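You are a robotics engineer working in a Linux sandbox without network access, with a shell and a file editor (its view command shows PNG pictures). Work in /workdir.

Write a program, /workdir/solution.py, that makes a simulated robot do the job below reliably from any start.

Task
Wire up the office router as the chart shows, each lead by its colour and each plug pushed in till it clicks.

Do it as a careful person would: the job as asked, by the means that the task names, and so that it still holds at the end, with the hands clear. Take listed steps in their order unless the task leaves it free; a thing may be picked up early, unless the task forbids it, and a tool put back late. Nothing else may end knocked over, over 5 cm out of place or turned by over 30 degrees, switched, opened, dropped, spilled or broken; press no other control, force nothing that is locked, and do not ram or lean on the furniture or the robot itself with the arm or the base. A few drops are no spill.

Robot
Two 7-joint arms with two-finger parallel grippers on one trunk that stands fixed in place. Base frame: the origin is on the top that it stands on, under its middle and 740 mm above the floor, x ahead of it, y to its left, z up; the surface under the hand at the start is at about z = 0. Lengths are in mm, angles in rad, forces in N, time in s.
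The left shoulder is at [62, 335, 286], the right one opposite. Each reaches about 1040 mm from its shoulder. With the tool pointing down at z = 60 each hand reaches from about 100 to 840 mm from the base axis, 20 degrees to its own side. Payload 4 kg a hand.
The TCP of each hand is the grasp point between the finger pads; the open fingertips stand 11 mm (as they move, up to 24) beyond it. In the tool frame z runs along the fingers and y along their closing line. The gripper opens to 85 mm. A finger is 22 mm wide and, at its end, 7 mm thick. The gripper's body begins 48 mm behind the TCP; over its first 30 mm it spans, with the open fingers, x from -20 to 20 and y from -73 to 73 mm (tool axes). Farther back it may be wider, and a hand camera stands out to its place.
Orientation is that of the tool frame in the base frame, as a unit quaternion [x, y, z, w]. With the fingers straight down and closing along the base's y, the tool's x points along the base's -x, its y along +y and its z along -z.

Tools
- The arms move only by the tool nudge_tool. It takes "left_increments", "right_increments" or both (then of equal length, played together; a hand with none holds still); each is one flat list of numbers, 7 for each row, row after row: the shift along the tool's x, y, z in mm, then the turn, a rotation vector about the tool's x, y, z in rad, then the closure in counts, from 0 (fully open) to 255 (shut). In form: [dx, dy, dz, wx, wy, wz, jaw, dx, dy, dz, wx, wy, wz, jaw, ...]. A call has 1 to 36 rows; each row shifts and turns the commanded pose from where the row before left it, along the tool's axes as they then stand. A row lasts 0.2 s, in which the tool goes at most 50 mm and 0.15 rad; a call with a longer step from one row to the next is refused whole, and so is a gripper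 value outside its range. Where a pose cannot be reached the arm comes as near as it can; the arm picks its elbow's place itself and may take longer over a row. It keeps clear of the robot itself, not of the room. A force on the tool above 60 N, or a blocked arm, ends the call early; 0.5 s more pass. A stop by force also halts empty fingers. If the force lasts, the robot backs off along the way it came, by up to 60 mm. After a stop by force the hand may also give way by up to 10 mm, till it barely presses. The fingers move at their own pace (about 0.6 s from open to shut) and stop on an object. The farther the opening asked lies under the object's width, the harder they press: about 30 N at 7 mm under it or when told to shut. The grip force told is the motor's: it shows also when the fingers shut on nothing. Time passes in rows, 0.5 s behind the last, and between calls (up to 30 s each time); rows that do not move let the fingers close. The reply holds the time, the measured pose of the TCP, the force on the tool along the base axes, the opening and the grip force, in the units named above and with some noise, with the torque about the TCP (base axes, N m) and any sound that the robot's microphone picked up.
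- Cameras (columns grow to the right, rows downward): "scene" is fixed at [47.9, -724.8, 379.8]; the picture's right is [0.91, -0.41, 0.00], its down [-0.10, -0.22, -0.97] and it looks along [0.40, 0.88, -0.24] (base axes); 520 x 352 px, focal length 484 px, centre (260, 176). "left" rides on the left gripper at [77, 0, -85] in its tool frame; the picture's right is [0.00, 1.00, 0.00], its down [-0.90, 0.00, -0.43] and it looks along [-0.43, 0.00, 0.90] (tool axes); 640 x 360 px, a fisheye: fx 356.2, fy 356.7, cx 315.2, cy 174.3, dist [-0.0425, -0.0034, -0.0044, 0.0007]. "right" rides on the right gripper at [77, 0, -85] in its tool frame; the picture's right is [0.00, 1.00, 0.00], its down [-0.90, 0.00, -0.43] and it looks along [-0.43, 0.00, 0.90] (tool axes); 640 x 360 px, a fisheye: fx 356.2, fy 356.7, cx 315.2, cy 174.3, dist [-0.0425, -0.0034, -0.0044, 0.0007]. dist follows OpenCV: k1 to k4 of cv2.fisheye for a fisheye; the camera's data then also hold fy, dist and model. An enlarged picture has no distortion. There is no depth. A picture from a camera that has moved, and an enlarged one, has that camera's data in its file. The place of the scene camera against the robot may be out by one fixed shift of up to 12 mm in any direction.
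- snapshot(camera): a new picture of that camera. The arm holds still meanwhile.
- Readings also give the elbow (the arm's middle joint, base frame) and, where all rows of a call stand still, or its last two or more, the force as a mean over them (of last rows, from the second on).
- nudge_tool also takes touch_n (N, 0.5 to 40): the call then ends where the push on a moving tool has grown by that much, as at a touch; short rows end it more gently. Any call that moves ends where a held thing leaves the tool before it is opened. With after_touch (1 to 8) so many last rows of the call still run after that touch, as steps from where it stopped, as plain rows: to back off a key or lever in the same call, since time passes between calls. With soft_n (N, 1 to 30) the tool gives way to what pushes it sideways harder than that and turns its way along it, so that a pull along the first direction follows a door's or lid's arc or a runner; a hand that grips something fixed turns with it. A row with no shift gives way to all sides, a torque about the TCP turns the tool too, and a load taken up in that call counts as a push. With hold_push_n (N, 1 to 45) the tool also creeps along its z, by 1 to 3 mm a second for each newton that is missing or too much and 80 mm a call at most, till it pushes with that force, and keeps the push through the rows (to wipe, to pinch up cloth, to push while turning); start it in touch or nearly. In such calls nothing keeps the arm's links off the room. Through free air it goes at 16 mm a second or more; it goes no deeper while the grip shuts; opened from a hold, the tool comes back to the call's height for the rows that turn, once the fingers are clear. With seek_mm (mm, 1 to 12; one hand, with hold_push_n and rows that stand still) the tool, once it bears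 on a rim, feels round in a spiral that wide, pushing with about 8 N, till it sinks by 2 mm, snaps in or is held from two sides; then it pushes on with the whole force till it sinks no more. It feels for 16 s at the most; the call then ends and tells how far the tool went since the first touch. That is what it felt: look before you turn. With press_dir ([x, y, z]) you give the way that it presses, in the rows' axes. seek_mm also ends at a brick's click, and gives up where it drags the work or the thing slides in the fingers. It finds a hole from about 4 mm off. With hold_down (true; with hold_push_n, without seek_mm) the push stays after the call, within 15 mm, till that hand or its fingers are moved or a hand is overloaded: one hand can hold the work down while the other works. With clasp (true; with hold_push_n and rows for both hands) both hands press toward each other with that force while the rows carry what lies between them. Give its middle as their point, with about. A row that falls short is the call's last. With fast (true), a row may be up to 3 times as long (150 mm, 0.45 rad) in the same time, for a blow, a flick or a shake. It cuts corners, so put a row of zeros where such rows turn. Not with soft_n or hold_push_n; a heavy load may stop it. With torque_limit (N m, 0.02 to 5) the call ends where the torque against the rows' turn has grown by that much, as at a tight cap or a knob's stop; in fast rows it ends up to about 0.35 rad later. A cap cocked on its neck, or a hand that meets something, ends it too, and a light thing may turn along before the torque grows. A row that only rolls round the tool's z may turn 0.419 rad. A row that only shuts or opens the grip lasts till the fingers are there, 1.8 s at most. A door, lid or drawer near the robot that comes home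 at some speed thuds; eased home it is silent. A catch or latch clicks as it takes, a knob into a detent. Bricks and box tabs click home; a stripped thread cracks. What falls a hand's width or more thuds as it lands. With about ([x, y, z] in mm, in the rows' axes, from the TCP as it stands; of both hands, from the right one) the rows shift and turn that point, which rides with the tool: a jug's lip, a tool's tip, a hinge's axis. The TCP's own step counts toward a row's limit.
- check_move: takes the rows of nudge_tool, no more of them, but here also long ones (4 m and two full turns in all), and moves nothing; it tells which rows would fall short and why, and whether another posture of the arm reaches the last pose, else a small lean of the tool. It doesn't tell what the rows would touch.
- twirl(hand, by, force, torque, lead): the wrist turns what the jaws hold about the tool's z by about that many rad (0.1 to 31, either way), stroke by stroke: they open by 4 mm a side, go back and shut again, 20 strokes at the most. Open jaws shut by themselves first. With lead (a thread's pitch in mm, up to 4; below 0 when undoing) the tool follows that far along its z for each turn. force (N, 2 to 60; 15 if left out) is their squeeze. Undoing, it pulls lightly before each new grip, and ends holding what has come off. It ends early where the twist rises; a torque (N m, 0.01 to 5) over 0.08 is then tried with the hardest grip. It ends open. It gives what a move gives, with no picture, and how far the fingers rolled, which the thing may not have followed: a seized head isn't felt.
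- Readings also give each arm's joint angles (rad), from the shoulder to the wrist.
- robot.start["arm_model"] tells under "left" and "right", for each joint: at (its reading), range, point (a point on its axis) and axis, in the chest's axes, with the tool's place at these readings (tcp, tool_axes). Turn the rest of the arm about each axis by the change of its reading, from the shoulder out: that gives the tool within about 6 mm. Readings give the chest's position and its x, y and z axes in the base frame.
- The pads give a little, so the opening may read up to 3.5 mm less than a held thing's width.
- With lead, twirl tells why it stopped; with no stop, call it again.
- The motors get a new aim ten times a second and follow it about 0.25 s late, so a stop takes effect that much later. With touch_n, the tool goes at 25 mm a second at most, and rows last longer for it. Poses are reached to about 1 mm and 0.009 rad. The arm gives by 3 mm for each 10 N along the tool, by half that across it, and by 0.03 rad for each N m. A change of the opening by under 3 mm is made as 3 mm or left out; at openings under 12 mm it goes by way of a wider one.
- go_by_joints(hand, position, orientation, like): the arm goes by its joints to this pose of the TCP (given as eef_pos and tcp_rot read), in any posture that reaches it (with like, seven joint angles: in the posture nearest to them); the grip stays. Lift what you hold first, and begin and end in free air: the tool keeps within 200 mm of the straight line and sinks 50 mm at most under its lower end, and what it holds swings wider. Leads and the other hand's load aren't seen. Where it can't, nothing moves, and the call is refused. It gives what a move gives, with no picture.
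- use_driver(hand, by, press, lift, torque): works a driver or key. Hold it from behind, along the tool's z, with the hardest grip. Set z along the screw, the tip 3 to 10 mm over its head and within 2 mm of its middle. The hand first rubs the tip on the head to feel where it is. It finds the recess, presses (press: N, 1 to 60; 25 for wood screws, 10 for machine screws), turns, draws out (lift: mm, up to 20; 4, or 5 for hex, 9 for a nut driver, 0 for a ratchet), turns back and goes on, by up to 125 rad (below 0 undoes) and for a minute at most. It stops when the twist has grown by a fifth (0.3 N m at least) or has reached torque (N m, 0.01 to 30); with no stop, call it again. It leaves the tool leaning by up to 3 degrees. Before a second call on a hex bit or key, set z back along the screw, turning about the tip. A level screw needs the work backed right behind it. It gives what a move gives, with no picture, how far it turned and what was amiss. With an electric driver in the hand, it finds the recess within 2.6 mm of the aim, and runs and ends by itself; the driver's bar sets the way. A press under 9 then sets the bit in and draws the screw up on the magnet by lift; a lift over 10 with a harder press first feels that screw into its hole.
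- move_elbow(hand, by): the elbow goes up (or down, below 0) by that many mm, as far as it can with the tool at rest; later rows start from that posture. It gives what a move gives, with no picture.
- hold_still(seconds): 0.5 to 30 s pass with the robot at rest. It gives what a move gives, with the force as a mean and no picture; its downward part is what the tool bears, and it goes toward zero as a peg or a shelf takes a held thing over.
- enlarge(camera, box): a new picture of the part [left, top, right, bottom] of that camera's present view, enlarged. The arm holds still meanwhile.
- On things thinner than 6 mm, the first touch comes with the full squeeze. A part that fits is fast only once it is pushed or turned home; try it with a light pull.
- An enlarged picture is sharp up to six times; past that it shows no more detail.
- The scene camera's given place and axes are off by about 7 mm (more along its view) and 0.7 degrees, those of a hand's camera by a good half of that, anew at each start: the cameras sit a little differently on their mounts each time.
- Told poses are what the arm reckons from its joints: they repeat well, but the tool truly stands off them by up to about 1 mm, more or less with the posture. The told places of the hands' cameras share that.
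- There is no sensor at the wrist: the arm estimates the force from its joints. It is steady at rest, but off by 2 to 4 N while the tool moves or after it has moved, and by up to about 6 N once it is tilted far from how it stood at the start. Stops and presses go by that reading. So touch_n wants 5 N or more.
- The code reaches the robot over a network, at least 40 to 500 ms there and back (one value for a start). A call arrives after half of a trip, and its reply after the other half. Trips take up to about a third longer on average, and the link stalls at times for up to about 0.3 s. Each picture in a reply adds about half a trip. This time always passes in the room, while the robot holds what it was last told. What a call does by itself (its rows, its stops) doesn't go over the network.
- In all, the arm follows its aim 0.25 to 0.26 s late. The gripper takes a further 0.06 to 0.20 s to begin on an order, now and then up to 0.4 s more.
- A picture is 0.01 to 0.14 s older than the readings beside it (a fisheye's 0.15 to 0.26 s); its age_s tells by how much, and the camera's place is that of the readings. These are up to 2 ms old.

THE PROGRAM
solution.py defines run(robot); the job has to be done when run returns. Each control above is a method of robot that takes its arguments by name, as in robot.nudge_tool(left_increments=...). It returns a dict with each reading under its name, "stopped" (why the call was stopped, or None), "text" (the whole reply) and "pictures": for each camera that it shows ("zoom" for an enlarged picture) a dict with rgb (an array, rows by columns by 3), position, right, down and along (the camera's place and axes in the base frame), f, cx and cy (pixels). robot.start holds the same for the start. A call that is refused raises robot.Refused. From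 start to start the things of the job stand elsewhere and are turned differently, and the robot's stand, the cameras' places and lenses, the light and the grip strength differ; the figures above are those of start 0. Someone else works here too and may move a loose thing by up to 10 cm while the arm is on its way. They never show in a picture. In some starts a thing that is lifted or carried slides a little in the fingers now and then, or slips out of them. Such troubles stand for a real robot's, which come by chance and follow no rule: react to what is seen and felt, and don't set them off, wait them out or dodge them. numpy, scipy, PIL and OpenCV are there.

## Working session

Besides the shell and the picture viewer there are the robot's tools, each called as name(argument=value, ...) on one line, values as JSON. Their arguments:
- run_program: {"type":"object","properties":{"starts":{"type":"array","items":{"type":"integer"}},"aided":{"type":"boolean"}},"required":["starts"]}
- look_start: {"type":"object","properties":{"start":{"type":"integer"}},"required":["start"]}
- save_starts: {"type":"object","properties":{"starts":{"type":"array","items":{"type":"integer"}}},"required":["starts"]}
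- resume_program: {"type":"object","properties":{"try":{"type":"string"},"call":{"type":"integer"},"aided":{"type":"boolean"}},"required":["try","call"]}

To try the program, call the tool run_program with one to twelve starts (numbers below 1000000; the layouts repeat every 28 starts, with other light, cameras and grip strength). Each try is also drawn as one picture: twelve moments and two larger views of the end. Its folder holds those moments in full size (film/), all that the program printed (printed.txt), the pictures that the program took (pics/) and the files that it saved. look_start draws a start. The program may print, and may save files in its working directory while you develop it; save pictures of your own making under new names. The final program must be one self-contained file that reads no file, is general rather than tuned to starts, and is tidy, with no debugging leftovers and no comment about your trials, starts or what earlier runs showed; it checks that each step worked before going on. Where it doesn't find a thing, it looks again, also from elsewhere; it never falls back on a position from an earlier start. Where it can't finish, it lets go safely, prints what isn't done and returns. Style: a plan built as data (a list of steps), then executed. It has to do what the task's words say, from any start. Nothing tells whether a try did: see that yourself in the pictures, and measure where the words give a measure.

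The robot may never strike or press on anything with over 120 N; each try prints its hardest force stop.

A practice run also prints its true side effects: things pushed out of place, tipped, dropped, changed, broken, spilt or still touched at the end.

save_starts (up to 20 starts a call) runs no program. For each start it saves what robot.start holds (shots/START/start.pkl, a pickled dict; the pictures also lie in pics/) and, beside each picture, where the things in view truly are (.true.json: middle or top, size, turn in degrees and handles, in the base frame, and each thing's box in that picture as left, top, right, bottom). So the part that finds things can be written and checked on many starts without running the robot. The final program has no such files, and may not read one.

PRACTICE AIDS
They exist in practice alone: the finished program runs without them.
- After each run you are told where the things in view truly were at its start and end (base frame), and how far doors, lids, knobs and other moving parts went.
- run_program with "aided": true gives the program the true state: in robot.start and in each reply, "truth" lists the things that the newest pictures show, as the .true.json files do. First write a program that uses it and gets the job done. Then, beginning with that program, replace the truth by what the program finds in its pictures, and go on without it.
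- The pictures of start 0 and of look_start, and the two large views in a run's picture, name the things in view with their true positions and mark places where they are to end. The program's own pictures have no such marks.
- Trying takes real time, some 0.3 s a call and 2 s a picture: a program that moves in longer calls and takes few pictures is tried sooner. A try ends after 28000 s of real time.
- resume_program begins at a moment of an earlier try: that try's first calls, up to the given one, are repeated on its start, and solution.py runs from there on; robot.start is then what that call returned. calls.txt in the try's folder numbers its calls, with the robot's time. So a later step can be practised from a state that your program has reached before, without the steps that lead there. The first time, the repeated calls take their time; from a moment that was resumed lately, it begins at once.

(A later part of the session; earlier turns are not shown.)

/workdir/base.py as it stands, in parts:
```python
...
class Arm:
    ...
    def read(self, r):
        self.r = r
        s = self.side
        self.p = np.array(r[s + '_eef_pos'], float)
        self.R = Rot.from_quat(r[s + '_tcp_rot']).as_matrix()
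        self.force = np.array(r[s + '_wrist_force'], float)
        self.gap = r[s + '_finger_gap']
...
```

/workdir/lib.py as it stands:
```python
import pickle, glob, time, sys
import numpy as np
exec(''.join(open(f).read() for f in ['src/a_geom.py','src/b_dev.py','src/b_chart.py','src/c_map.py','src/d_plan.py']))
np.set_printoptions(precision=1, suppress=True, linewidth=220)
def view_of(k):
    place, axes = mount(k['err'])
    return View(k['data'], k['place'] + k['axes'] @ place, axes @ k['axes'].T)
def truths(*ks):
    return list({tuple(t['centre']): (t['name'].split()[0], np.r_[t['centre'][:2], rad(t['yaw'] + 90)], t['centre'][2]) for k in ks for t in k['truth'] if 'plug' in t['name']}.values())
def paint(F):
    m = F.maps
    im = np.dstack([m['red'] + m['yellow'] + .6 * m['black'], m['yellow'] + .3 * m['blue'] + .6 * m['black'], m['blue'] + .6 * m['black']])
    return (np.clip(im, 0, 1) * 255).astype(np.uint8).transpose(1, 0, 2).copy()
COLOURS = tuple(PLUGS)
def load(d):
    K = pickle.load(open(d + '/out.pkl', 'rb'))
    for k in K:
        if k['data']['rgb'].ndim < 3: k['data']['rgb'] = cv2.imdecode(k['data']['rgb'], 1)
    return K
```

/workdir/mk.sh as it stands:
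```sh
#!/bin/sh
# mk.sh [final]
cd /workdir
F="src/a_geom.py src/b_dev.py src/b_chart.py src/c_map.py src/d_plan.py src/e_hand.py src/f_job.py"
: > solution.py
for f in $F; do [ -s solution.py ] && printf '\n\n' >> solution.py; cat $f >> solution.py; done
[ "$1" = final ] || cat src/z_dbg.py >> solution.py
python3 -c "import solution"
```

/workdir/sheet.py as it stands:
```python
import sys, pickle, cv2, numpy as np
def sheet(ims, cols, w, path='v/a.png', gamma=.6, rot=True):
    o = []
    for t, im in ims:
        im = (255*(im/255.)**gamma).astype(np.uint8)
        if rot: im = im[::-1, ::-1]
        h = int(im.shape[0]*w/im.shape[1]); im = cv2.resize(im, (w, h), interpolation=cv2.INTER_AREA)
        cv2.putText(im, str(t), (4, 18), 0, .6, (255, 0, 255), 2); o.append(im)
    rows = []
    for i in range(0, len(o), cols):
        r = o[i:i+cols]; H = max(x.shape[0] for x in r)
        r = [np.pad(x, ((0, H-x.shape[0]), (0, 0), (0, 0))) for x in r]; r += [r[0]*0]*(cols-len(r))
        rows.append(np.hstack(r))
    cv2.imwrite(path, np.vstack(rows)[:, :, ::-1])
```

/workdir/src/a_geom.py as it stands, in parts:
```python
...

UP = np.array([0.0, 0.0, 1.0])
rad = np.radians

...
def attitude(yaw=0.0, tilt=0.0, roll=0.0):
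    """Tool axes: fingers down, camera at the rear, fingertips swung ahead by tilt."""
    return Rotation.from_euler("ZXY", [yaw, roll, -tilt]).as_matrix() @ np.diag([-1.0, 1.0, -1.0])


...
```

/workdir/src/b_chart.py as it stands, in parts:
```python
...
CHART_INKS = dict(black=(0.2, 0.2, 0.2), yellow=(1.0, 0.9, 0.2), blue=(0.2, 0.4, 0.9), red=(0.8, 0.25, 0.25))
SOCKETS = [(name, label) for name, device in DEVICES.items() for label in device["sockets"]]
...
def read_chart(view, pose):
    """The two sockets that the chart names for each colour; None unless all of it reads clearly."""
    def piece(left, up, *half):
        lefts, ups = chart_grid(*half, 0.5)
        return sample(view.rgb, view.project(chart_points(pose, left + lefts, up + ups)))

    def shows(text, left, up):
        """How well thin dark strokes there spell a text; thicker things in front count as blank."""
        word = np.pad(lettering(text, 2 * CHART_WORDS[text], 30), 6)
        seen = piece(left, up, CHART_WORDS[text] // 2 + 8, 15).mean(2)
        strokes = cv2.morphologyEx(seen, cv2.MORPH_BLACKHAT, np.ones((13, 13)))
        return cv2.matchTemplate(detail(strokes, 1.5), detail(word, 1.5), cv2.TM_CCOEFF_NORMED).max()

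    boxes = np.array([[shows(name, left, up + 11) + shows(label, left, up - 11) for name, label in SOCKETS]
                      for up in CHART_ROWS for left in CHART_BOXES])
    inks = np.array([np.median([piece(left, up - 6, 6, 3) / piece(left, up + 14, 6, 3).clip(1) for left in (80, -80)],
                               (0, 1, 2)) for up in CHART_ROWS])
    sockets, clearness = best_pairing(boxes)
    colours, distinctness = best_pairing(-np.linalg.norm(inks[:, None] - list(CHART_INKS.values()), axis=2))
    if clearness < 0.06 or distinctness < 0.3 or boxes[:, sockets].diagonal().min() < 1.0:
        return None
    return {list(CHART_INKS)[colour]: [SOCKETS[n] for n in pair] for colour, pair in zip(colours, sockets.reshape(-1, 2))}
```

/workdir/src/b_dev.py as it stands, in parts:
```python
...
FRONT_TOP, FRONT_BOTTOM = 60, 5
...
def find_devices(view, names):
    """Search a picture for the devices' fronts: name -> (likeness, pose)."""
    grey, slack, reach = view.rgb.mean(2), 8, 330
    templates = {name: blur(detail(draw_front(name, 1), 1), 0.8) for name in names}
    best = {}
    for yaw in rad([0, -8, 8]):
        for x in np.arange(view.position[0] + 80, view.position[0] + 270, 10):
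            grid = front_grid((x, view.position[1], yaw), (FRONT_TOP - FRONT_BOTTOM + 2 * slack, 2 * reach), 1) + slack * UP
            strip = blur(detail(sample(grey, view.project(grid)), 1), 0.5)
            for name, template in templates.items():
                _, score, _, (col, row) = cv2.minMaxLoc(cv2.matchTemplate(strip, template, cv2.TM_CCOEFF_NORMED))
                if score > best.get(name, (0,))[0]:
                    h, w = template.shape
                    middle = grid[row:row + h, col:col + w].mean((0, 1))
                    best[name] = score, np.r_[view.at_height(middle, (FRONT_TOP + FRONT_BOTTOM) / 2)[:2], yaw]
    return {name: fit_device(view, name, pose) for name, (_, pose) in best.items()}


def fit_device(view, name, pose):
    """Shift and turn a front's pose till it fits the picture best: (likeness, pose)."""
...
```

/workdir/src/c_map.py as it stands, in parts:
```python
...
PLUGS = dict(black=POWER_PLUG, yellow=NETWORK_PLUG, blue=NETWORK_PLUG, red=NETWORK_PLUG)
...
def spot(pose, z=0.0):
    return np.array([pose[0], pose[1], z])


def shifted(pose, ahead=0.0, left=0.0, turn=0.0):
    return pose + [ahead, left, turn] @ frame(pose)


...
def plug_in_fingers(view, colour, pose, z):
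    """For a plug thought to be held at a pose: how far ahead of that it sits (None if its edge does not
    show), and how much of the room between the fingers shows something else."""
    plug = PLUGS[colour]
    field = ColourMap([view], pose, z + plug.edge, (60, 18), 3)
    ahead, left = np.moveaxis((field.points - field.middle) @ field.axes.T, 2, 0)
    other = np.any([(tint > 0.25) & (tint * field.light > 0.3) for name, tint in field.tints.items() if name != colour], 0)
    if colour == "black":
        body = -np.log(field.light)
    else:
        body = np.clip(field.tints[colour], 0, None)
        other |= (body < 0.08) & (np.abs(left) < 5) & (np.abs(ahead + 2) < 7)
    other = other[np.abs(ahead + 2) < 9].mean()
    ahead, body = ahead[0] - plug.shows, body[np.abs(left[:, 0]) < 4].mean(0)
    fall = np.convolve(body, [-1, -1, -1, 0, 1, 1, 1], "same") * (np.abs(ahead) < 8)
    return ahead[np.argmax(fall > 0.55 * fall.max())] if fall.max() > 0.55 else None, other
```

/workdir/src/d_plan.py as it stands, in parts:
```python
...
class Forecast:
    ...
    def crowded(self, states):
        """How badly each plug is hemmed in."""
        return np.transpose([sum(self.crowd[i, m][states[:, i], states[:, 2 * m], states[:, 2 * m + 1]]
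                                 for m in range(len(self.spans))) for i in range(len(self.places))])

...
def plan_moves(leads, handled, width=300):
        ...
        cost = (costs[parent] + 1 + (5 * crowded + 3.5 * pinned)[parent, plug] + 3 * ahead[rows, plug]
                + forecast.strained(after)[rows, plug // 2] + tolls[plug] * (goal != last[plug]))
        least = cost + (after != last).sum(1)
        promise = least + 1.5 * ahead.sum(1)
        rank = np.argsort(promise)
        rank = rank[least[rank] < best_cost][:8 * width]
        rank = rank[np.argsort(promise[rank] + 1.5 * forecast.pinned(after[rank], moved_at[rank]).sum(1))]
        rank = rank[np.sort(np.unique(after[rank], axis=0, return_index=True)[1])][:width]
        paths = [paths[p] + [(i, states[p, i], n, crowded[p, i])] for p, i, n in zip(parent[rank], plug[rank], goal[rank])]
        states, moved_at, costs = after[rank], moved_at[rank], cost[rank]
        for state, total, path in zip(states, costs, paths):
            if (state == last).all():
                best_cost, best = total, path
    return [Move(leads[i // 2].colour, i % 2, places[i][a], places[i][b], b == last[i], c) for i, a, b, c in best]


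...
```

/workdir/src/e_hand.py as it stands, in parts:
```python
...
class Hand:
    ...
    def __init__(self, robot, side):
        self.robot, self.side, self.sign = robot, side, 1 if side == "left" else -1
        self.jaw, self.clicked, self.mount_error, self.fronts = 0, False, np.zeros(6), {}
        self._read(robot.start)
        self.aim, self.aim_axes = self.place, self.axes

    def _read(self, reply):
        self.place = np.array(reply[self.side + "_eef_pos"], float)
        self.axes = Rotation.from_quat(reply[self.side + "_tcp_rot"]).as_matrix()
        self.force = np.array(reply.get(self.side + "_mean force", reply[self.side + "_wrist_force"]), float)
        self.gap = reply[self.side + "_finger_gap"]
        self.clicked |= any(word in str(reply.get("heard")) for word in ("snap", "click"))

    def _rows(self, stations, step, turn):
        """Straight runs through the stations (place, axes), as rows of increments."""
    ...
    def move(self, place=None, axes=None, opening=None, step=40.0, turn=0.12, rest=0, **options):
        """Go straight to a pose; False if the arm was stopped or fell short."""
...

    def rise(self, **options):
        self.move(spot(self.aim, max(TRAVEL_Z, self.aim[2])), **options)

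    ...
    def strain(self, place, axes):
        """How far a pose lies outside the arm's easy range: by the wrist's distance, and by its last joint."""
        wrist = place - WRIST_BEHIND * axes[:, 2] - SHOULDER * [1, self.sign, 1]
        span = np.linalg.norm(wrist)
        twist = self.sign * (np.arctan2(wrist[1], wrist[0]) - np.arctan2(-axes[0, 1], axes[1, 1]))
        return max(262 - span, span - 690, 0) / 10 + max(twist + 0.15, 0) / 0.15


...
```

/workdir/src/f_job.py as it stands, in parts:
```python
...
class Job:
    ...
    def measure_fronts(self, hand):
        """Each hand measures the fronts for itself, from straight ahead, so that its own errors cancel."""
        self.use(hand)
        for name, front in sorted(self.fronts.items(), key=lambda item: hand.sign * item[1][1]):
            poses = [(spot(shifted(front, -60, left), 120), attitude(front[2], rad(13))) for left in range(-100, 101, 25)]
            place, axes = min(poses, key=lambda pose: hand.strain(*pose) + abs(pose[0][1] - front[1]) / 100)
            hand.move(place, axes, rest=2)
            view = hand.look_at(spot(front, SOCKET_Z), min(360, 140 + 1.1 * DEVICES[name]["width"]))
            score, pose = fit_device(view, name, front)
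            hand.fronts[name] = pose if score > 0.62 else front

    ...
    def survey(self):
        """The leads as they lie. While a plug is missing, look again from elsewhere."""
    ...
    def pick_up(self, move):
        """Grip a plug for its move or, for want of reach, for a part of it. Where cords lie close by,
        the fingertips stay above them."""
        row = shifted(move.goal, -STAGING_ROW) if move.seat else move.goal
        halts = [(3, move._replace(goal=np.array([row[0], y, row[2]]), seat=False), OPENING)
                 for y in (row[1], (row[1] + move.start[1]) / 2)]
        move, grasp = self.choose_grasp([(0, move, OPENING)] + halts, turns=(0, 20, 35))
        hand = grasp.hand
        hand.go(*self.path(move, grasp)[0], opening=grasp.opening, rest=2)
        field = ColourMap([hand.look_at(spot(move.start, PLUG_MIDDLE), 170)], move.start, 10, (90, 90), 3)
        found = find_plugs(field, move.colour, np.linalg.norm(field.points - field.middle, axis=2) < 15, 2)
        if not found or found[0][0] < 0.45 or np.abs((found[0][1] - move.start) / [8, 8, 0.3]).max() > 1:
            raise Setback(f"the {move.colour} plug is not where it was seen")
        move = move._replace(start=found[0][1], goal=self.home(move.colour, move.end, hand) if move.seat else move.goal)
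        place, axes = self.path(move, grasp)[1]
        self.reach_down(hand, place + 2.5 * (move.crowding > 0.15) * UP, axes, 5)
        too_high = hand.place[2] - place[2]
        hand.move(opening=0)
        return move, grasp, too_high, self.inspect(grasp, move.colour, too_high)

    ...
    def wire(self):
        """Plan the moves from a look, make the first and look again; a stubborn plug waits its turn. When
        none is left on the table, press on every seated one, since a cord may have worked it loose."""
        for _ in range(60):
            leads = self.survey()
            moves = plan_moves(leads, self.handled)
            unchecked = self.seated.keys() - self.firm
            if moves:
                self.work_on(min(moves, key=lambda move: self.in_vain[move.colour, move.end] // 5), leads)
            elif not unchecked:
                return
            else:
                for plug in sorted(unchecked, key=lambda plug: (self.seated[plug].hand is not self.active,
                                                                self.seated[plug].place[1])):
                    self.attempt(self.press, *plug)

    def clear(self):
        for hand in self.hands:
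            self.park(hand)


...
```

```bash
cd /workdir; ./mk.sh; for d in runs/022_*; do echo $d $(grep -h "=find_chart\|=best_pairing" $d/log.txt | tr -s ' ' | tr '\n' ' '); done; grep -h "=read_chart" runs/022_*/log.txt | sort | uniq -c; cat > t21.py <<'E'
from lib import *
from sheet import sheet
items = []
for d in sorted(glob.glob('runs/022_*')):
    K = [k for k in load(d) if k['tag'] == 'read_wiring']
    items += [(d[-3:], K[-1]['data']['rgb'])]
sheet(items, 4, 330, gamma=.8)
E
python3 t21.py
```

```text
runs/022_start106 =find_chart [0.78, [630.8 -32.5 0.1]] =best_pairing [[0 2 1 3 4 6 5 7], 0.15351069] =best_pairing [[0 1 2 3], 1.14]
runs/022_start108 =find_chart [0.79, [621.8 25.1 0.1]] =best_pairing [[0 2 1 3 4 6 5 7], 0.16135609] =best_pairing [[0 1 2 3], 1.10]
runs/022_start111 =find_chart [0.82, [621.1 -23.1 0. ]] =best_pairing [[0 2 1 3 4 6 5 7], 0.16698098] =best_pairing [[0 1 2 3], 1.13]
runs/022_start85 =find_chart [0.82, [635.9 156.4 0. ]] =best_pairing [[0 2 1 3 4 6 5 7], 0.10185599] =best_pairing [[0 1 2 3], 1.15]
runs/022_start91 =find_chart [0.83, [630.7 20.5 0. ]] =best_pairing [[0 2 1 3 4 6 5 7], 0.14014769] =best_pairing [[0 1 2 3], 1.13]
runs/022_start94 =find_chart [0.78, [618.5 78.9 0.1]] =best_pairing [[0 2 1 3 4 6 5 7], 0.14830351] =best_pairing [[0 1 2 3], 1.14]
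runs/022_start97 =find_chart [0.78, [617.7 58.9 0. ]] =best_pairing [[0 2 1 3 4 6 5 7], 0.17178607] =best_pairing [[0 1 2 3], 1.15]
runs/022_start98 =find_chart [0.78, [639.3 2.4 0.1]] =best_pairing [[0 2 1 3 4 6 5 7], 0.12658513] =best_pairing [[0 1 2 3], 1.15]
      8   =read_chart {'black': [('OUTLET', '12 V'), ('ROUTER', '12 V')], 'yellow': [('OUTLET', 'LINE'), ('ROUTER', 'WAN')], 'blue': [('ROUTER', 'LAN 1'), ('WI-FI', 'LAN')], 'red': [('ROUTER', 'LAN 2'), ('PHONE', 'LAN')]}
```

View /workdir/v/a.png

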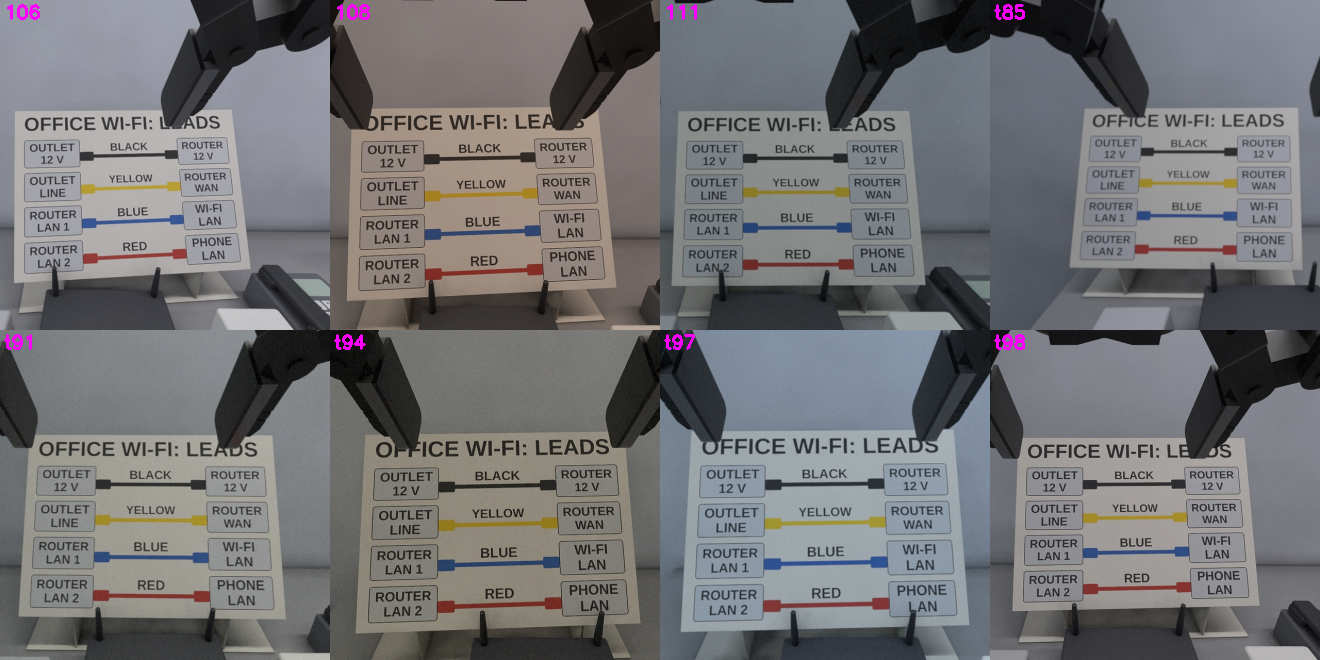

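```bash
cd /workdir; cat > t21.py <<'E'
from lib import *
np.set_printoptions(precision=2)
old = dict(globals()); exec(open('old/src_020/b_dev.py').read(), old)
for d in sorted(glob.glob('runs/020_*'))[:4]:
    for k in load(d):
        if k['tag'] == 'measure_fronts' and abs(k['place'][1] - 20) < 110:
            v = view_of(k); a = old['fit_device'](v, 'ROUTER', np.array([444.5, 20, 0])); b = fit_device(v, 'ROUTER', np.array([444.5, 20, 0]))
            if a[0] > .6: print('%.3f %.3f' % (a[0], b[0]), (b[1] - a[1]) * [1, 1, 57.3], b[1])
E
python3 t21.py; sed -n 260,266p runs/020_start99/calls.txt | cut -c1-200
cat > solution.py <<'E'
import numpy as np
def run(robot):
    def show(r): print(r['time'], np.round(r['left_eef_pos'], 1), r['left_wrist_force'], r['left_finger_gap'], r['left_gripper_force'], r['stopped'])
    show(robot.start)
    for o in (19, 16, 13, 10, 0):
        show(robot.nudge_tool(left_increments=[0] * 6 + [round(255 * (1 - o / 85))]))
E
```

```text
0.855 0.876 [ 0.02 -0.05 -0.05] [444.63  19.88  -0.  ]
0.838 0.861 [-0.   -0.04  0.  ] [445.19  19.69  -0.  ]
0.827 0.845 [-0.   -0.04 -0.02] [443.85  20.01  -0.  ]
0.855 0.878 [ 0.   -0.04 -0.01] [444.73  19.91   0.  ]
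0.845 0.867 [ 0.01 -0.04 -0.01] [444.52  19.97   0.  ]
0.823 0.841 [-0.   -0.03 -0.  ] [444.25  19.93  -0.  ]
0.827 0.842 [-0.01 -0.03  0.02] [444.08  20.09  -0.  ]
0.861 0.883 [ 0.01 -0.04 -0.03] [444.51  20.05  -0.  ]
260 392.2 s nudge_tool
261 392.4 s enlarge
262 393.9 s nudge_tool
263 396.3 s nudge_tool
264 398.1 s nudge_tool
265 398.3 s enlarge
266 399.8 s nudge_tool
```

resume_program(try="020_start99", call=263, aided=true)

```text
start 99: the program ran to its end; ended at 403 s after 5 calls; force stops 0; side effects: net blue lead b is still touched; net red lead is still touched; picture: runs/023_start99/film.png
truly, at the start (base frame, mm): black lead middle [221.0, 13.0, 3.0]; black plug middle [298.0, 103.0, 7.0], turned -78.0 degrees; black plug middle [359.0, 3.0, 7.0], turned -69.0 degrees; yellow lead middle [290.0, 146.0, 3.0]; yellow plug middle [419.0, 159.0, 7.0], turned -109.0 degrees; yellow plug middle [383.0, 55.0, 7.0], turned -109.0 degrees; blue lead middle [226.0, -182.0, 3.0]; blue plug middle [342.0, -125.0, 7.0], turned -89.0 degrees; blue plug middle [344.0, -235.0, 7.0], turned -89.0 degrees; red lead middle [174.0, 0.0, 4.0]; red plug middle [284.0, 65.0, 7.0], turned -88.0 degrees; red plug middle [298.0, -45.0, 7.0], turned -81.0 degrees; chart middle [661.0, 122.0, 170.0], turned -87.0 degrees
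truly, at the end (base frame, mm): black lead middle [319.0, 167.0, 18.0]; black plug middle [431.0, 243.0, 36.0], turned -90.0 degrees; black plug middle [431.0, 88.0, 36.0], turned -90.0 degrees; yellow lead middle [319.0, 123.0, 17.0]; yellow plug middle [433.0, 197.0, 36.0], turned -90.0 degrees; yellow plug middle [433.0, 45.0, 36.0], turned -90.0 degrees; blue lead middle [292.0, -108.0, 11.0]; blue plug middle [433.0, -5.0, 36.0], turned -90.0 degrees; blue plug middle [352.0, -236.0, 7.0], turned -109.0 degrees; red lead middle [335.0, -150.0, 21.0]; red plug middle [433.0, -48.0, 36.0], turned -90.0 degrees; red plug middle [433.0, -289.0, 36.0], turned -91.0 degrees; divide keycap middle [338.0, -556.0, 6.0], turned -81.0 degrees; three keycap middle [286.0, -556.0, 6.0], turned -79.0 degrees; volume knob middle [395.0, -556.0, 8.0], turned 0.0 degrees; times keycap middle [364.0, -608.0, 6.0], turned -100.0 degrees
396.3 [ 338.8 -232.1   30.9] [0.8, -0.8, 2.9] 22.0 0.8 None
397.7 [ 338.3 -231.3   30.3] [1.7, -1.0, 1.2] 19.2 1.6 None
399.1 [ 338.5 -231.5   30.4] [1.3, -1.0, 1.0] 17.2 2.8 None
400.2 [ 338.6 -231.6   30.6] [1.3, -0.9, 0.9] 16.0 6.8 None
401.3 [ 339.5 -232.1   34. ] [0.5, 1.5, 6.2] 14.4 15.3 None
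402.7 [ 339.6 -232.3   33.9] [0.5, 1.8, 5.9] 14.4 26.8 None
```

```bash
cd /workdir; sed -i 's/(19, 16, 13, 10, 0)/(13, 9, 0)/' solution.py
```

```text
(no output)
```

resume_program(try="020_start99", call=263, aided=true)

```text
start 99: the program ran to its end; ended at 409 s after 3 calls; force stops 0; side effects: net blue lead b is still touched; net red lead is still touched; picture: runs/024_start99/film.png
truly, at the start (base frame, mm): black lead middle [221.0, 13.0, 3.0]; black plug middle [298.0, 103.0, 7.0], turned -78.0 degrees; black plug middle [359.0, 3.0, 7.0], turned -69.0 degrees; yellow lead middle [290.0, 146.0, 3.0]; yellow plug middle [419.0, 159.0, 7.0], turned -109.0 degrees; yellow plug middle [383.0, 55.0, 7.0], turned -109.0 degrees; blue lead middle [226.0, -182.0, 3.0]; blue plug middle [342.0, -125.0, 7.0], turned -89.0 degrees; blue plug middle [344.0, -235.0, 7.0], turned -89.0 degrees; red lead middle [174.0, 0.0, 4.0]; red plug middle [284.0, 65.0, 7.0], turned -88.0 degrees; red plug middle [298.0, -45.0, 7.0], turned -81.0 degrees; chart middle [661.0, 122.0, 170.0], turned -87.0 degrees
truly, at the end (base frame, mm): black lead middle [319.0, 167.0, 18.0]; black plug middle [431.0, 88.0, 36.0], turned -90.0 degrees; yellow lead middle [319.0, 123.0, 17.0]; yellow plug middle [433.0, 45.0, 36.0], turned -90.0 degrees; blue lead middle [290.0, -107.0, 11.0]; blue plug middle [433.0, -5.0, 36.0], turned -90.0 degrees; blue plug middle [348.0, -234.0, 7.0], turned -110.0 degrees; red lead middle [336.0, -153.0, 23.0]; red plug middle [433.0, -48.0, 36.0], turned -90.0 degrees; red plug middle [433.0, -289.0, 36.0], turned -93.0 degrees; divide keycap middle [338.0, -556.0, 6.0], turned -81.0 degrees; three keycap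 middle [286.0, -556.0, 6.0], turned -79.0 degrees; volume knob middle [395.0, -556.0, 8.0], turned 0.0 degrees; times keycap middle [364.0, -608.0, 6.0], turned -100.0 degrees; eight keycap middle [312.0, -608.0, 6.0], turned -104.0 degrees; four keycap middle [416.0, -608.0, 6.0], turned -89.0 degrees
396.3 [ 338.8 -232.1   30.9] [0.8, -0.8, 2.9] 22.0 0.8 None
397.4 [ 338.8 -231.9   30.2] [1.4, -0.6, 2.1] 15.5 8.2 None
403.1 [ 338.7 -231.6   31.1] [0.6, 0.0, 2.9] 15.3 17.7 None
408.9 [ 338.7 -231.9   31.3] [0.3, -0.7, 3.9] 15.3 27.1 None
```

```bash
cd /workdir; python3 - <<'E'
def sub(p, *pairs):
    s = open(p).read()
    for a, b in pairs:
        assert s.count(a) == 1, (p, a, s.count(a))
        s = s.replace(a, b)
    open(p, 'w').write(s)
sub('src/e_hand.py',
 ("        self.jaw, self.clicked, self.mount_error, self.fronts = 0, False, np.zeros(6), {}\n",
  "        self.jaw, self.mount_error, self.fronts = 0, np.zeros(6), {}\n        self.clicked = self.popped = False\n"),
 ('''("snap", "click"))\n''', '''("snap", "click"))\n        self.popped |= "pop" in str(reply.get("heard"))\n'''),
 ('''    def rise(self, **options):''', '''    def shut(self, width):
        """Close on a thing of that width by degrees, so that the fingers don't jam on a cord beside it."""
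        for opening in width - 1, width - 5, 0:
            self.move(opening=opening)

    def rise(self, **options):'''))
sub('src/f_job.py',
 ('''        too_high = hand.place[2] - place[2]
        hand.move(opening=0)
''', '''        too_high = hand.place[2] - place[2]
        hand.shut(PLUGS[move.colour].width)
'''),
 ('''        for _ in range(60):
            leads = self.survey()
''', '''        for _ in range(60):
            for hand in self.hands:
                if hand.popped:
                    self.firm.clear()
                hand.popped = False
            leads = self.survey()
'''))
E
grep -h -o "a [a-z ]*pop[a-z ]*\|\['[a-z ,']*'\]" runs/01[5-9]_*/log.txt runs/020_*/log.txt | sort | uniq -c | sort -rn | head; grep -h " pop" runs/01[5-9]_*/log.txt | head -3 | cut -c1-200; ./mk.sh final; awk 'length > 120 {print FILENAME": "FNR": "length}' src/[a-f]*.py; python3 -m pyflakes solution.py 2>&1 | head
```

```text
  #339 528s l [227.1 137.1  34.9] F [-0.2  1.6 -0.8] g 4.9 pop   J [ 0.5  0.6 -0.4  2.5  0.9  0.3  1.9]
src/b_chart.py: 64: 122
src/b_dev.py: 76: 124
src/c_map.py: 151: 123
src/d_plan.py: 138: 123
src/f_job.py: 93: 122
python3.13: No module named pyflakes
```

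```bash
cd /workdir; python3 - <<'E'
def sub(p, *pairs):
    s = open(p).read()
    for a, b in pairs:
        assert s.count(a) == 1, (p, a, s.count(a))
        s = s.replace(a, b)
    open(p, 'w').write(s)
def head(p, text):
    s = open(p).read(); open(p, 'w').write(text + s)
sub('src/b_chart.py', ('''    return {list(CHART_INKS)[colour]: [SOCKETS[n] for n in pair] for colour, pair in zip(colours, sockets.reshape(-1, 2))}
''', '''    rows = zip(colours, sockets.reshape(-1, 2))
    return {list(CHART_INKS)[colour]: [SOCKETS[n] for n in pair] for colour, pair in rows}
'''))
sub('src/b_dev.py', ('''    best = {}
''', '''    best, shape = {}, (FRONT_TOP - FRONT_BOTTOM + 2 * slack, 2 * reach)
'''), ('''yaw), (FRONT_TOP - FRONT_BOTTOM + 2 * slack, 2 * reach), 1)''', '''yaw), shape, 1)'''))
sub('src/c_map.py', ('''    other = np.any([(tint > 0.25) & (tint * field.light > 0.3) for name, tint in field.tints.items() if name != colour], 0)
''', '''    foreign = np.max([tint for name, tint in field.tints.items() if name != colour], 0)
    other = (foreign > 0.25) & (foreign * field.light > 0.3)
'''))
sub('src/d_plan.py', ('''        paths = [paths[p] + [(i, states[p, i], n, crowded[p, i])] for p, i, n in zip(parent[rank], plug[rank], goal[rank])]
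''', '''        kept = zip(parent[rank], plug[rank], goal[rank])
        paths = [paths[p] + [(i, states[p, i], n, crowded[p, i])] for p, i, n in kept]
'''))
sub('src/f_job.py', ('''            poses = [(spot(shifted(front, -60, left), 120), attitude(front[2], rad(13))) for left in range(-100, 101, 25)]
            place, axes = min(poses, key=lambda pose: hand.strain(*pose) + abs(pose[0][1] - front[1]) / 100)
''', '''            axes = attitude(front[2], rad(13))
            place = min((spot(shifted(front, -60, left), 120) for left in range(-100, 101, 25)),
                        key=lambda place: hand.strain(place, axes) + abs(place[1] - front[1]) / 100)
'''))
head('src/a_geom.py', '''"""Wire up the office router as its chart shows.

The hand cameras read the chart and find the sockets. Then the leads on the desk are surveyed, a list of
moves is planned that keeps their cords out of each other's way, and each plug is pushed in till it clicks.
Lengths are in mm, angles in rad and forces in N; a pose on the desk is x, y and yaw.
"""
''')
sub('src/a_geom.py', ('UP = np.array([0.0, 0.0, 1.0])\n', '# ---- Geometry and cameras ----\n\nUP = np.array([0.0, 0.0, 1.0])\n'))
head('src/b_dev.py', '# ---- The devices and their sockets ----\n\n')
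head('src/b_chart.py', '# ---- The chart ----\n\n')
head('src/c_map.py', '# ---- Seeing the leads ----\n\n')
head('src/d_plan.py', '# ---- Planning the moves ----\n\n')
head('src/e_hand.py', '# ---- The arms ----\n\n')
head('src/f_job.py', '# ---- The job ----\n\n')
E
./mk.sh final; awk 'length > 120 {print FILENAME": "FNR": "length}' solution.py; python3 - <<'E'
import ast, re, collections
src = open('/workdir/solution.py').read(); t = ast.parse(src)
used = collections.Counter(n.id for n in ast.walk(t) if isinstance(n, ast.Name) and isinstance(n.ctx, ast.Load)) + collections.Counter(n.attr for n in ast.walk(t) if isinstance(n, ast.Attribute) and isinstance(n.ctx, ast.Load))
names = [n.name for n in ast.walk(t) if isinstance(n, (ast.FunctionDef, ast.ClassDef))] + [a.asname or a.name for n in ast.walk(t) if isinstance(n, (ast.Import, ast.ImportFrom)) for a in n.names] + [n.id for n in ast.walk(t) if isinstance(n, ast.Name) and isinstance(n.ctx, ast.Store)] + [n.attr for n in ast.walk(t) if isinstance(n, ast.Attribute) and isinstance(n.ctx, ast.Store)]
print('unused', {n for n in names if not used[n]})
for f in ast.walk(t):
    if isinstance(f, ast.FunctionDef):
        L = {n.id for n in ast.walk(f) if isinstance(n, ast.Name) and isinstance(n.ctx, ast.Load)}
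        S = {n.id for n in ast.walk(f) if isinstance(n, ast.Name) and isinstance(n.ctx, ast.Store)} | {a.arg for a in f.args.args}
        if S - L - {'_'}: print(f.name, S - L - {'_'})
E
wc -l solution.py; ./mk.sh
```

```text
unused {'__init__', '_', 'run'}
reach_down {'self'}
inspect {'self'}
push {'self'}
release {'self'}
1208 solution.py
```

run_program(starts=[288,289,290,291,292,294,295,301], aided=true)

```text
start 288: the program ran to its end; ended at 866 s after 597 calls; force stops 0; side effects: none; picture: runs/025_start288/film.png
truly, at the start (base frame, mm): black lead middle [268.0, -72.0, 4.0]; black plug middle [383.0, -15.0, 7.0], turned -93.0 degrees; black plug middle [385.0, -125.0, 7.0], turned -89.0 degrees; yellow lead middle [281.0, 242.0, 3.0]; yellow plug middle [403.0, 284.0, 7.0], turned -96.0 degrees; yellow plug middle [391.0, 175.0, 7.0], turned -96.0 degrees; blue lead middle [197.0, -142.0, 3.0]; blue plug middle [309.0, -78.0, 7.0], turned -86.0 degrees; blue plug middle [319.0, -188.0, 7.0], turned -86.0 degrees; red lead middle [269.0, -108.0, 5.0]; red plug middle [385.0, -50.0, 7.0], turned -88.0 degrees; red plug middle [387.0, -160.0, 7.0], turned -88.0 degrees; chart middle [659.0, 86.0, 170.0], turned -90.0 degrees
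truly, at the end (base frame, mm): black lead middle [340.0, 117.0, 25.0]; black plug middle [431.0, 243.0, 36.0], turned -90.0 degrees; black plug middle [431.0, 88.0, 36.0], turned -90.0 degrees; yellow lead middle [322.0, 117.0, 17.0]; yellow plug middle [433.0, 197.0, 36.0], turned -90.0 degrees; yellow plug middle [433.0, 45.0, 36.0], turned -90.0 degrees; blue lead middle [321.0, -86.0, 17.0]; blue plug middle [433.0, -5.0, 36.0], turned -90.0 degrees; blue plug middle [433.0, -170.0, 36.0], turned -90.0 degrees; red lead middle [330.0, -166.0, 19.0]; red plug middle [433.0, -48.0, 36.0], turned -90.0 degrees; red plug middle [433.0, -290.0, 36.0], turned -90.0 degrees; volume knob middle [395.0, -556.0, 8.0], turned 0.0 degrees; divide keycap middle [338.0, -556.0, 6.0], turned -81.0 degrees; four keycap middle [416.0, -608.0, 6.0], turned -89.0 degrees; times keycap middle [364.0, -608.0, 6.0], turned -100.0 degrees
Setback: the fingers hold a cord with the red plug.
Setback: the fingers met something on their way down.
Setback: the fingers met something on their way down.
Setback: the fingers met something on their way down.
Setback: the red plug is not where it was seen.
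Setback: the fingers met something on their way down.
Setback: the fingers met something on their way down.

start 289: the program ran to its end; ended at 760 s after 458 calls; force stops 0; side effects: none; picture: runs/025_start289/film.png
truly, at the start (base frame, mm): black lead middle [300.0, 77.0, 4.0]; black plug middle [415.0, 133.0, 7.0], turned -89.0 degrees; black plug middle [417.0, 23.0, 7.0], turned -89.0 degrees; yellow lead middle [275.0, 283.0, 3.0]; yellow plug middle [405.0, 289.0, 7.0], turned -112.0 degrees; yellow plug middle [363.0, 187.0, 7.0], turned -112.0 degrees; blue lead middle [205.0, -261.0, 3.0]; blue plug middle [309.0, -183.0, 7.0], turned -78.0 degrees; blue plug middle [332.0, -290.0, 7.0], turned -78.0 degrees; red lead middle [234.0, -10.0, 3.0]; red plug middle [350.0, 49.0, 7.0], turned -88.0 degrees; red plug middle [353.0, -61.0, 7.0], turned -88.0 degrees; chart middle [677.0, 110.0, 170.0], turned -90.0 degrees
truly, at the end (base frame, mm): black lead middle [321.0, 152.0, 17.0]; black plug middle [431.0, 243.0, 36.0], turned -90.0 degrees; black plug middle [431.0, 88.0, 36.0], turned -90.0 degrees; yellow lead middle [320.0, 130.0, 19.0]; yellow plug middle [433.0, 197.0, 36.0], turned -90.0 degrees; yellow plug middle [433.0, 45.0, 36.0], turned -90.0 degrees; blue lead middle [321.0, -90.0, 17.0]; blue plug middle [433.0, -5.0, 36.0], turned -90.0 degrees; blue plug middle [433.0, -170.0, 36.0], turned -90.0 degrees; red lead middle [330.0, -168.0, 20.0]; red plug middle [433.0, -48.0, 36.0], turned -90.0 degrees; red plug middle [433.0, -290.0, 36.0], turned -90.0 degrees; volume knob middle [395.0, -556.0, 8.0], turned 0.0 degrees; divide keycap middle [338.0, -556.0, 6.0], turned -81.0 degrees; four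 keycap middle [416.0, -608.0, 6.0], turned -89.0 degrees; times keycap middle [364.0, -608.0, 6.0], turned -100.0 degrees

start 290: the program ran to its end; ended at 616 s after 372 calls; force stops 0; side effects: none; picture: runs/025_start290/film.png
truly, at the start (base frame, mm): black lead middle [272.0, 125.0, 3.0]; black plug middle [390.0, 172.0, 7.0], turned -93.0 degrees; black plug middle [384.0, 67.0, 7.0], turned -95.0 degrees; yellow lead middle [183.0, 42.0, 3.0]; yellow plug middle [261.0, 146.0, 7.0], turned -62.0 degrees; yellow plug middle [313.0, 44.0, 7.0], turned -65.0 degrees; blue lead middle [267.0, -130.0, 5.0]; blue plug middle [398.0, -93.0, 7.0], turned -96.0 degrees; blue plug middle [367.0, -206.0, 7.0], turned -100.0 degrees; red lead middle [239.0, -131.0, 3.0]; red plug middle [332.0, -43.0, 7.0], turned -71.0 degrees; red plug middle [370.0, -144.0, 7.0], turned -78.0 degrees; chart middle [651.0, 83.0, 170.0], turned -87.0 degrees; volume knob middle [395.0, -556.0, 8.0], turned 0.0 degrees
truly, at the end (base frame, mm): black lead middle [320.0, 167.0, 17.0]; black plug middle [431.0, 243.0, 36.0], turned -90.0 degrees; black plug middle [431.0, 88.0, 36.0], turned -90.0 degrees; yellow lead middle [319.0, 123.0, 18.0]; yellow plug middle [433.0, 197.0, 36.0], turned -90.0 degrees; yellow plug middle [433.0, 45.0, 36.0], turned -90.0 degrees; blue lead middle [321.0, -85.0, 17.0]; blue plug middle [433.0, -5.0, 36.0], turned -90.0 degrees; blue plug middle [433.0, -170.0, 36.0], turned -90.0 degrees; red lead middle [330.0, -170.0, 19.0]; red plug middle [433.0, -48.0, 36.0], turned -90.0 degrees; red plug middle [433.0, -290.0, 36.0], turned -90.0 degrees; volume knob middle [395.0, -556.0, 8.0], turned 0.0 degrees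; divide keycap middle [338.0, -556.0, 6.0], turned -81.0 degrees; four keycap middle [416.0, -608.0, 6.0], turned -89.0 degrees; times keycap middle [364.0, -608.0, 6.0], turned -100.0 degrees

start 291: the program ran to its end; ended at 632 s after 483 calls; force stops 0; side effects: none; picture: runs/025_start291/film.png
truly, at the start (base frame, mm): black lead middle [277.0, 145.0, 3.0]; black plug middle [402.0, 172.0, 7.0], turned -103.0 degrees; black plug middle [377.0, 65.0, 7.0], turned -103.0 degrees; yellow lead middle [165.0, 172.0, 3.0]; yellow plug middle [294.0, 180.0, 7.0], turned -111.0 degrees; yellow plug middle [253.0, 78.0, 7.0], turned -112.0 degrees; blue lead middle [179.0, -144.0, 3.0]; blue plug middle [289.0, -75.0, 7.0], turned -84.0 degrees; blue plug middle [302.0, -185.0, 7.0], turned -83.0 degrees; red lead middle [263.0, -33.0, 3.0]; red plug middle [378.0, 27.0, 7.0], turned -87.0 degrees; red plug middle [383.0, -82.0, 7.0], turned -87.0 degrees; chart middle [651.0, 64.0, 170.0], turned -90.0 degrees
truly, at the end (base frame, mm): black lead middle [319.0, 164.0, 19.0]; black plug middle [431.0, 243.0, 36.0], turned -90.0 degrees; black plug middle [431.0, 88.0, 36.0], turned -90.0 degrees; yellow lead middle [320.0, 127.0, 17.0]; yellow plug middle [433.0, 197.0, 36.0], turned -90.0 degrees; yellow plug middle [433.0, 45.0, 36.0], turned -90.0 degrees; blue lead middle [321.0, -90.0, 17.0]; blue plug middle [433.0, -5.0, 36.0], turned -90.0 degrees; blue plug middle [433.0, -170.0, 36.0], turned -90.0 degrees; red lead middle [330.0, -168.0, 20.0]; red plug middle [433.0, -48.0, 36.0], turned -90.0 degrees; red plug middle [433.0, -290.0, 36.0], turned -90.0 degrees; volume knob middle [395.0, -556.0, 8.0], turned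 0.0 degrees; divide keycap middle [338.0, -556.0, 6.0], turned -81.0 degrees; four keycap middle [416.0, -608.0, 6.0], turned -89.0 degrees; times keycap middle [364.0, -608.0, 6.0], turned -100.0 degrees

start 292: the program ran to its end; ended at 1901 s after 1431 calls; force stops 0; side effects: none; picture: runs/025_start292/film.png
truly, at the start (base frame, mm): black lead middle [247.0, 8.0, 5.0]; black plug middle [326.0, 108.0, 7.0], turned -63.0 degrees; black plug middle [375.0, 10.0, 7.0], turned -64.0 degrees; yellow lead middle [218.0, 271.0, 3.0]; yellow plug middle [346.0, 252.0, 7.0], turned -124.0 degrees; yellow plug middle [285.0, 160.0, 7.0], turned -124.0 degrees; blue lead middle [187.0, -100.0, 4.0]; blue plug middle [312.0, -76.0, 7.0], turned -108.0 degrees; blue plug middle [287.0, -185.0, 7.0], turned -104.0 degrees; red lead middle [228.0, -82.0, 3.0]; red plug middle [347.0, -34.0, 7.0], turned -99.0 degrees; red plug middle [342.0, -146.0, 7.0], turned -93.0 degrees; chart middle [660.0, 18.0, 170.0], turned -86.0 degrees; volume knob middle [395.0, -556.0, 8.0], turned 0.0 degrees
truly, at the end (base frame, mm): black lead middle [305.0, 160.0, 11.0]; black plug middle [431.0, 243.0, 36.0], turned -90.0 degrees; black plug middle [384.0, 89.0, 15.0], turned -84.0 degrees; yellow lead middle [317.0, 132.0, 19.0]; yellow plug middle [433.0, 196.0, 36.0], turned -88.0 degrees; yellow plug middle [430.0, 47.0, 36.0], turned -95.0 degrees; blue lead middle [321.0, -95.0, 19.0]; blue plug middle [433.0, -5.0, 36.0], turned -90.0 degrees; blue plug middle [433.0, -170.0, 36.0], turned -90.0 degrees; red lead middle [331.0, -173.0, 19.0]; red plug middle [433.0, -48.0, 36.0], turned -90.0 degrees; red plug middle [433.0, -290.0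, 36.0], turned -90.0 degrees; volume knob middle [395.0, -556.0, 8.0], turned 0.0 degrees; divide keycap middle [338.0, -556.0, 6.0], turned -81.0 degrees; four keycap middle [416.0, -608.0, 6.0], turned -89.0 degrees; times keycap middle [364.0, -608.0, 6.0], turned -100.0 degrees
Setback: the fingers met something on their way down.
Setback: the fingers met something on their way down.
Setback: the fingers met something on their way down.
Setback: the fingers met something on their way down.
Setback: the fingers met something on their way down.
Setback: the fingers met something on their way down.
Setback: the fingers met something on their way down.
Setback: the fingers met something on their way down.
Setback: no hand gets at the lead there.
Setback: the fingers met something on their way down.
Setback: the fingers met something on their way down.
Setback: the fingers hold a cord with the blue plug.
Setback: a black plug has come out.
Setback: the black plug slid in the fingers.
Setback: the black plug slid in the fingers.
Setback: the black plug slid in the fingers.
Setback: the black plug slid in the fingers.
Setback: the black plug slid in the fingers.
Setback: the black plug slid in the fingers.
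Setback: the black plug slid in the fingers.
Setback: the black plug slid in the fingers.
Setback: the black plug slid in the fingers.
Setback: the black plug slid in the fingers.
Setback: the black plug slid in the fingers.
Setback: the black plug slid in the fingers.
Setback: the black plug slid in the fingers.
Setback: the fingers hold a cord with the black plug.
Not done: 1 of the black lead's plugs.

start 294: the program ran to its end; ended at 978 s after 755 calls; force stops 0; side effects: none; picture: runs/025_start294/film.png
truly, at the start (base frame, mm): black lead middle [301.0, 5.0, 3.0]; black plug middle [419.0, 54.0, 7.0], turned -93.0 degrees; black plug middle [414.0, -56.0, 7.0], turned -93.0 degrees; yellow lead middle [166.0, 165.0, 3.0]; yellow plug middle [293.0, 192.0, 7.0], turned -103.0 degrees; yellow plug middle [268.0, 84.0, 7.0], turned -103.0 degrees; blue lead middle [256.0, -77.0, 5.0]; blue plug middle [382.0, -104.0, 7.0], turned -127.0 degrees; blue plug middle [316.0, -193.0, 7.0], turned -126.0 degrees; red lead middle [193.0, -9.0, 5.0]; red plug middle [316.0, 31.0, 7.0], turned -97.0 degrees; red plug middle [303.0, -78.0, 7.0], turned -98.0 degrees; chart middle [673.0, 3.0, 170.0], turned -88.0 degrees
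truly, at the end (base frame, mm): black lead middle [324.0, 150.0, 19.0]; black plug middle [431.0, 243.0, 36.0], turned -90.0 degrees; black plug middle [431.0, 88.0, 37.0], turned -90.0 degrees; yellow lead middle [320.0, 118.0, 16.0]; yellow plug middle [433.0, 197.0, 36.0], turned -90.0 degrees; yellow plug middle [433.0, 45.0, 36.0], turned -90.0 degrees; blue lead middle [357.0, -34.0, 27.0]; blue plug middle [433.0, -5.0, 36.0], turned -90.0 degrees; blue plug middle [433.0, -170.0, 36.0], turned -90.0 degrees; red lead middle [330.0, -169.0, 18.0]; red plug middle [433.0, -48.0, 36.0], turned -90.0 degrees; red plug middle [433.0, -290.0, 36.0], turned -90.0 degrees; volume knob middle [395.0, -556.0, 8.0], turned 0.0 degrees; divide keycap middle [338.0, -556.0, 6.0], turned -81.0 degrees; four keycap middle [416.0, -608.0, 6.0], turned -89.0 degrees; times keycap middle [364.0, -608.0, 6.0], turned -100.0 degrees
Setback: the black plug did not go into its socket.

start 295: the program ran to its end; ended at 605 s after 483 calls; force stops 0; side effects: none; picture: runs/025_start295/film.png
truly, at the start (base frame, mm): black lead middle [221.0, 13.0, 3.0]; black plug middle [298.0, 103.0, 7.0], turned -78.0 degrees; black plug middle [359.0, 3.0, 7.0], turned -69.0 degrees; yellow lead middle [290.0, 146.0, 3.0]; yellow plug middle [419.0, 159.0, 7.0], turned -109.0 degrees; yellow plug middle [383.0, 55.0, 7.0], turned -109.0 degrees; blue lead middle [226.0, -182.0, 3.0]; blue plug middle [342.0, -125.0, 7.0], turned -89.0 degrees; blue plug middle [344.0, -235.0, 7.0], turned -89.0 degrees; red lead middle [174.0, 0.0, 4.0]; red plug middle [284.0, 65.0, 7.0], turned -88.0 degrees; red plug middle [298.0, -45.0, 7.0], turned -81.0 degrees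; chart middle [661.0, 122.0, 170.0], turned -87.0 degrees
truly, at the end (base frame, mm): black lead middle [319.0, 167.0, 18.0]; black plug middle [431.0, 243.0, 36.0], turned -90.0 degrees; black plug middle [431.0, 88.0, 36.0], turned -90.0 degrees; yellow lead middle [319.0, 123.0, 17.0]; yellow plug middle [433.0, 197.0, 36.0], turned -90.0 degrees; yellow plug middle [433.0, 45.0, 36.0], turned -90.0 degrees; blue lead middle [324.0, -107.0, 18.0]; blue plug middle [433.0, -5.0, 36.0], turned -90.0 degrees; blue plug middle [433.0, -170.0, 36.0], turned -90.0 degrees; red lead middle [334.0, -153.0, 23.0]; red plug middle [433.0, -48.0, 36.0], turned -90.0 degrees; red plug middle [433.0, -290.0, 36.0], turned -90.0 degrees; volume knob middle [395.0, -556.0, 8.0], turned 0.0 degrees; divide keycap middle [338.0, -556.0, 6.0], turned -81.0 degrees; four keycap middle [416.0, -608.0, 6.0], turned -89.0 degrees; times keycap middle [364.0, -608.0, 6.0], turned -100.0 degrees

start 301: the program ran to its end; ended at 546 s after 425 calls; force stops 0; side effects: none; picture: runs/025_start301/film.png
truly, at the start (base frame, mm): black lead middle [263.0, 60.0, 4.0]; black plug middle [377.0, 110.0, 7.0], turned -92.0 degrees; black plug middle [381.0, 1.0, 7.0], turned -93.0 degrees; yellow lead middle [158.0, 32.0, 4.0]; yellow plug middle [247.0, 135.0, 7.0], turned -59.0 degrees; yellow plug middle [284.0, 24.0, 7.0], turned -68.0 degrees; blue lead middle [269.0, -192.0, 3.0]; blue plug middle [369.0, -110.0, 7.0], turned -76.0 degrees; blue plug middle [397.0, -216.0, 7.0], turned -76.0 degrees; red lead middle [256.0, 22.0, 3.0]; red plug middle [386.0, 48.0, 7.0], turned -104.0 degrees; red plug middle [354.0, -58.0, 7.0], turned -100.0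 degrees; chart middle [656.0, 113.0, 170.0], turned -90.0 degrees
truly, at the end (base frame, mm): black lead middle [319.0, 166.0, 18.0]; black plug middle [431.0, 243.0, 36.0], turned -90.0 degrees; black plug middle [431.0, 88.0, 36.0], turned -90.0 degrees; yellow lead middle [319.0, 123.0, 17.0]; yellow plug middle [433.0, 197.0, 36.0], turned -90.0 degrees; yellow plug middle [433.0, 45.0, 36.0], turned -90.0 degrees; blue lead middle [325.0, -110.0, 18.0]; blue plug middle [433.0, -5.0, 36.0], turned -90.0 degrees; blue plug middle [433.0, -170.0, 36.0], turned -90.0 degrees; red lead middle [333.0, -154.0, 21.0]; red plug middle [433.0, -48.0, 36.0], turned -90.0 degrees; red plug middle [433.0, -290.0, 36.0], turned -90.0 degrees; volume knob middle [395.0, -556.0, 8.0], turned 0.0 degrees; divide keycap middle [338.0, -556.0, 6.0], turned -81.0 degrees; four keycap middle [416.0, -608.0, 6.0], turned -89.0 degrees; times keycap middle [364.0, -608.0, 6.0], turned -100.0 degrees
```

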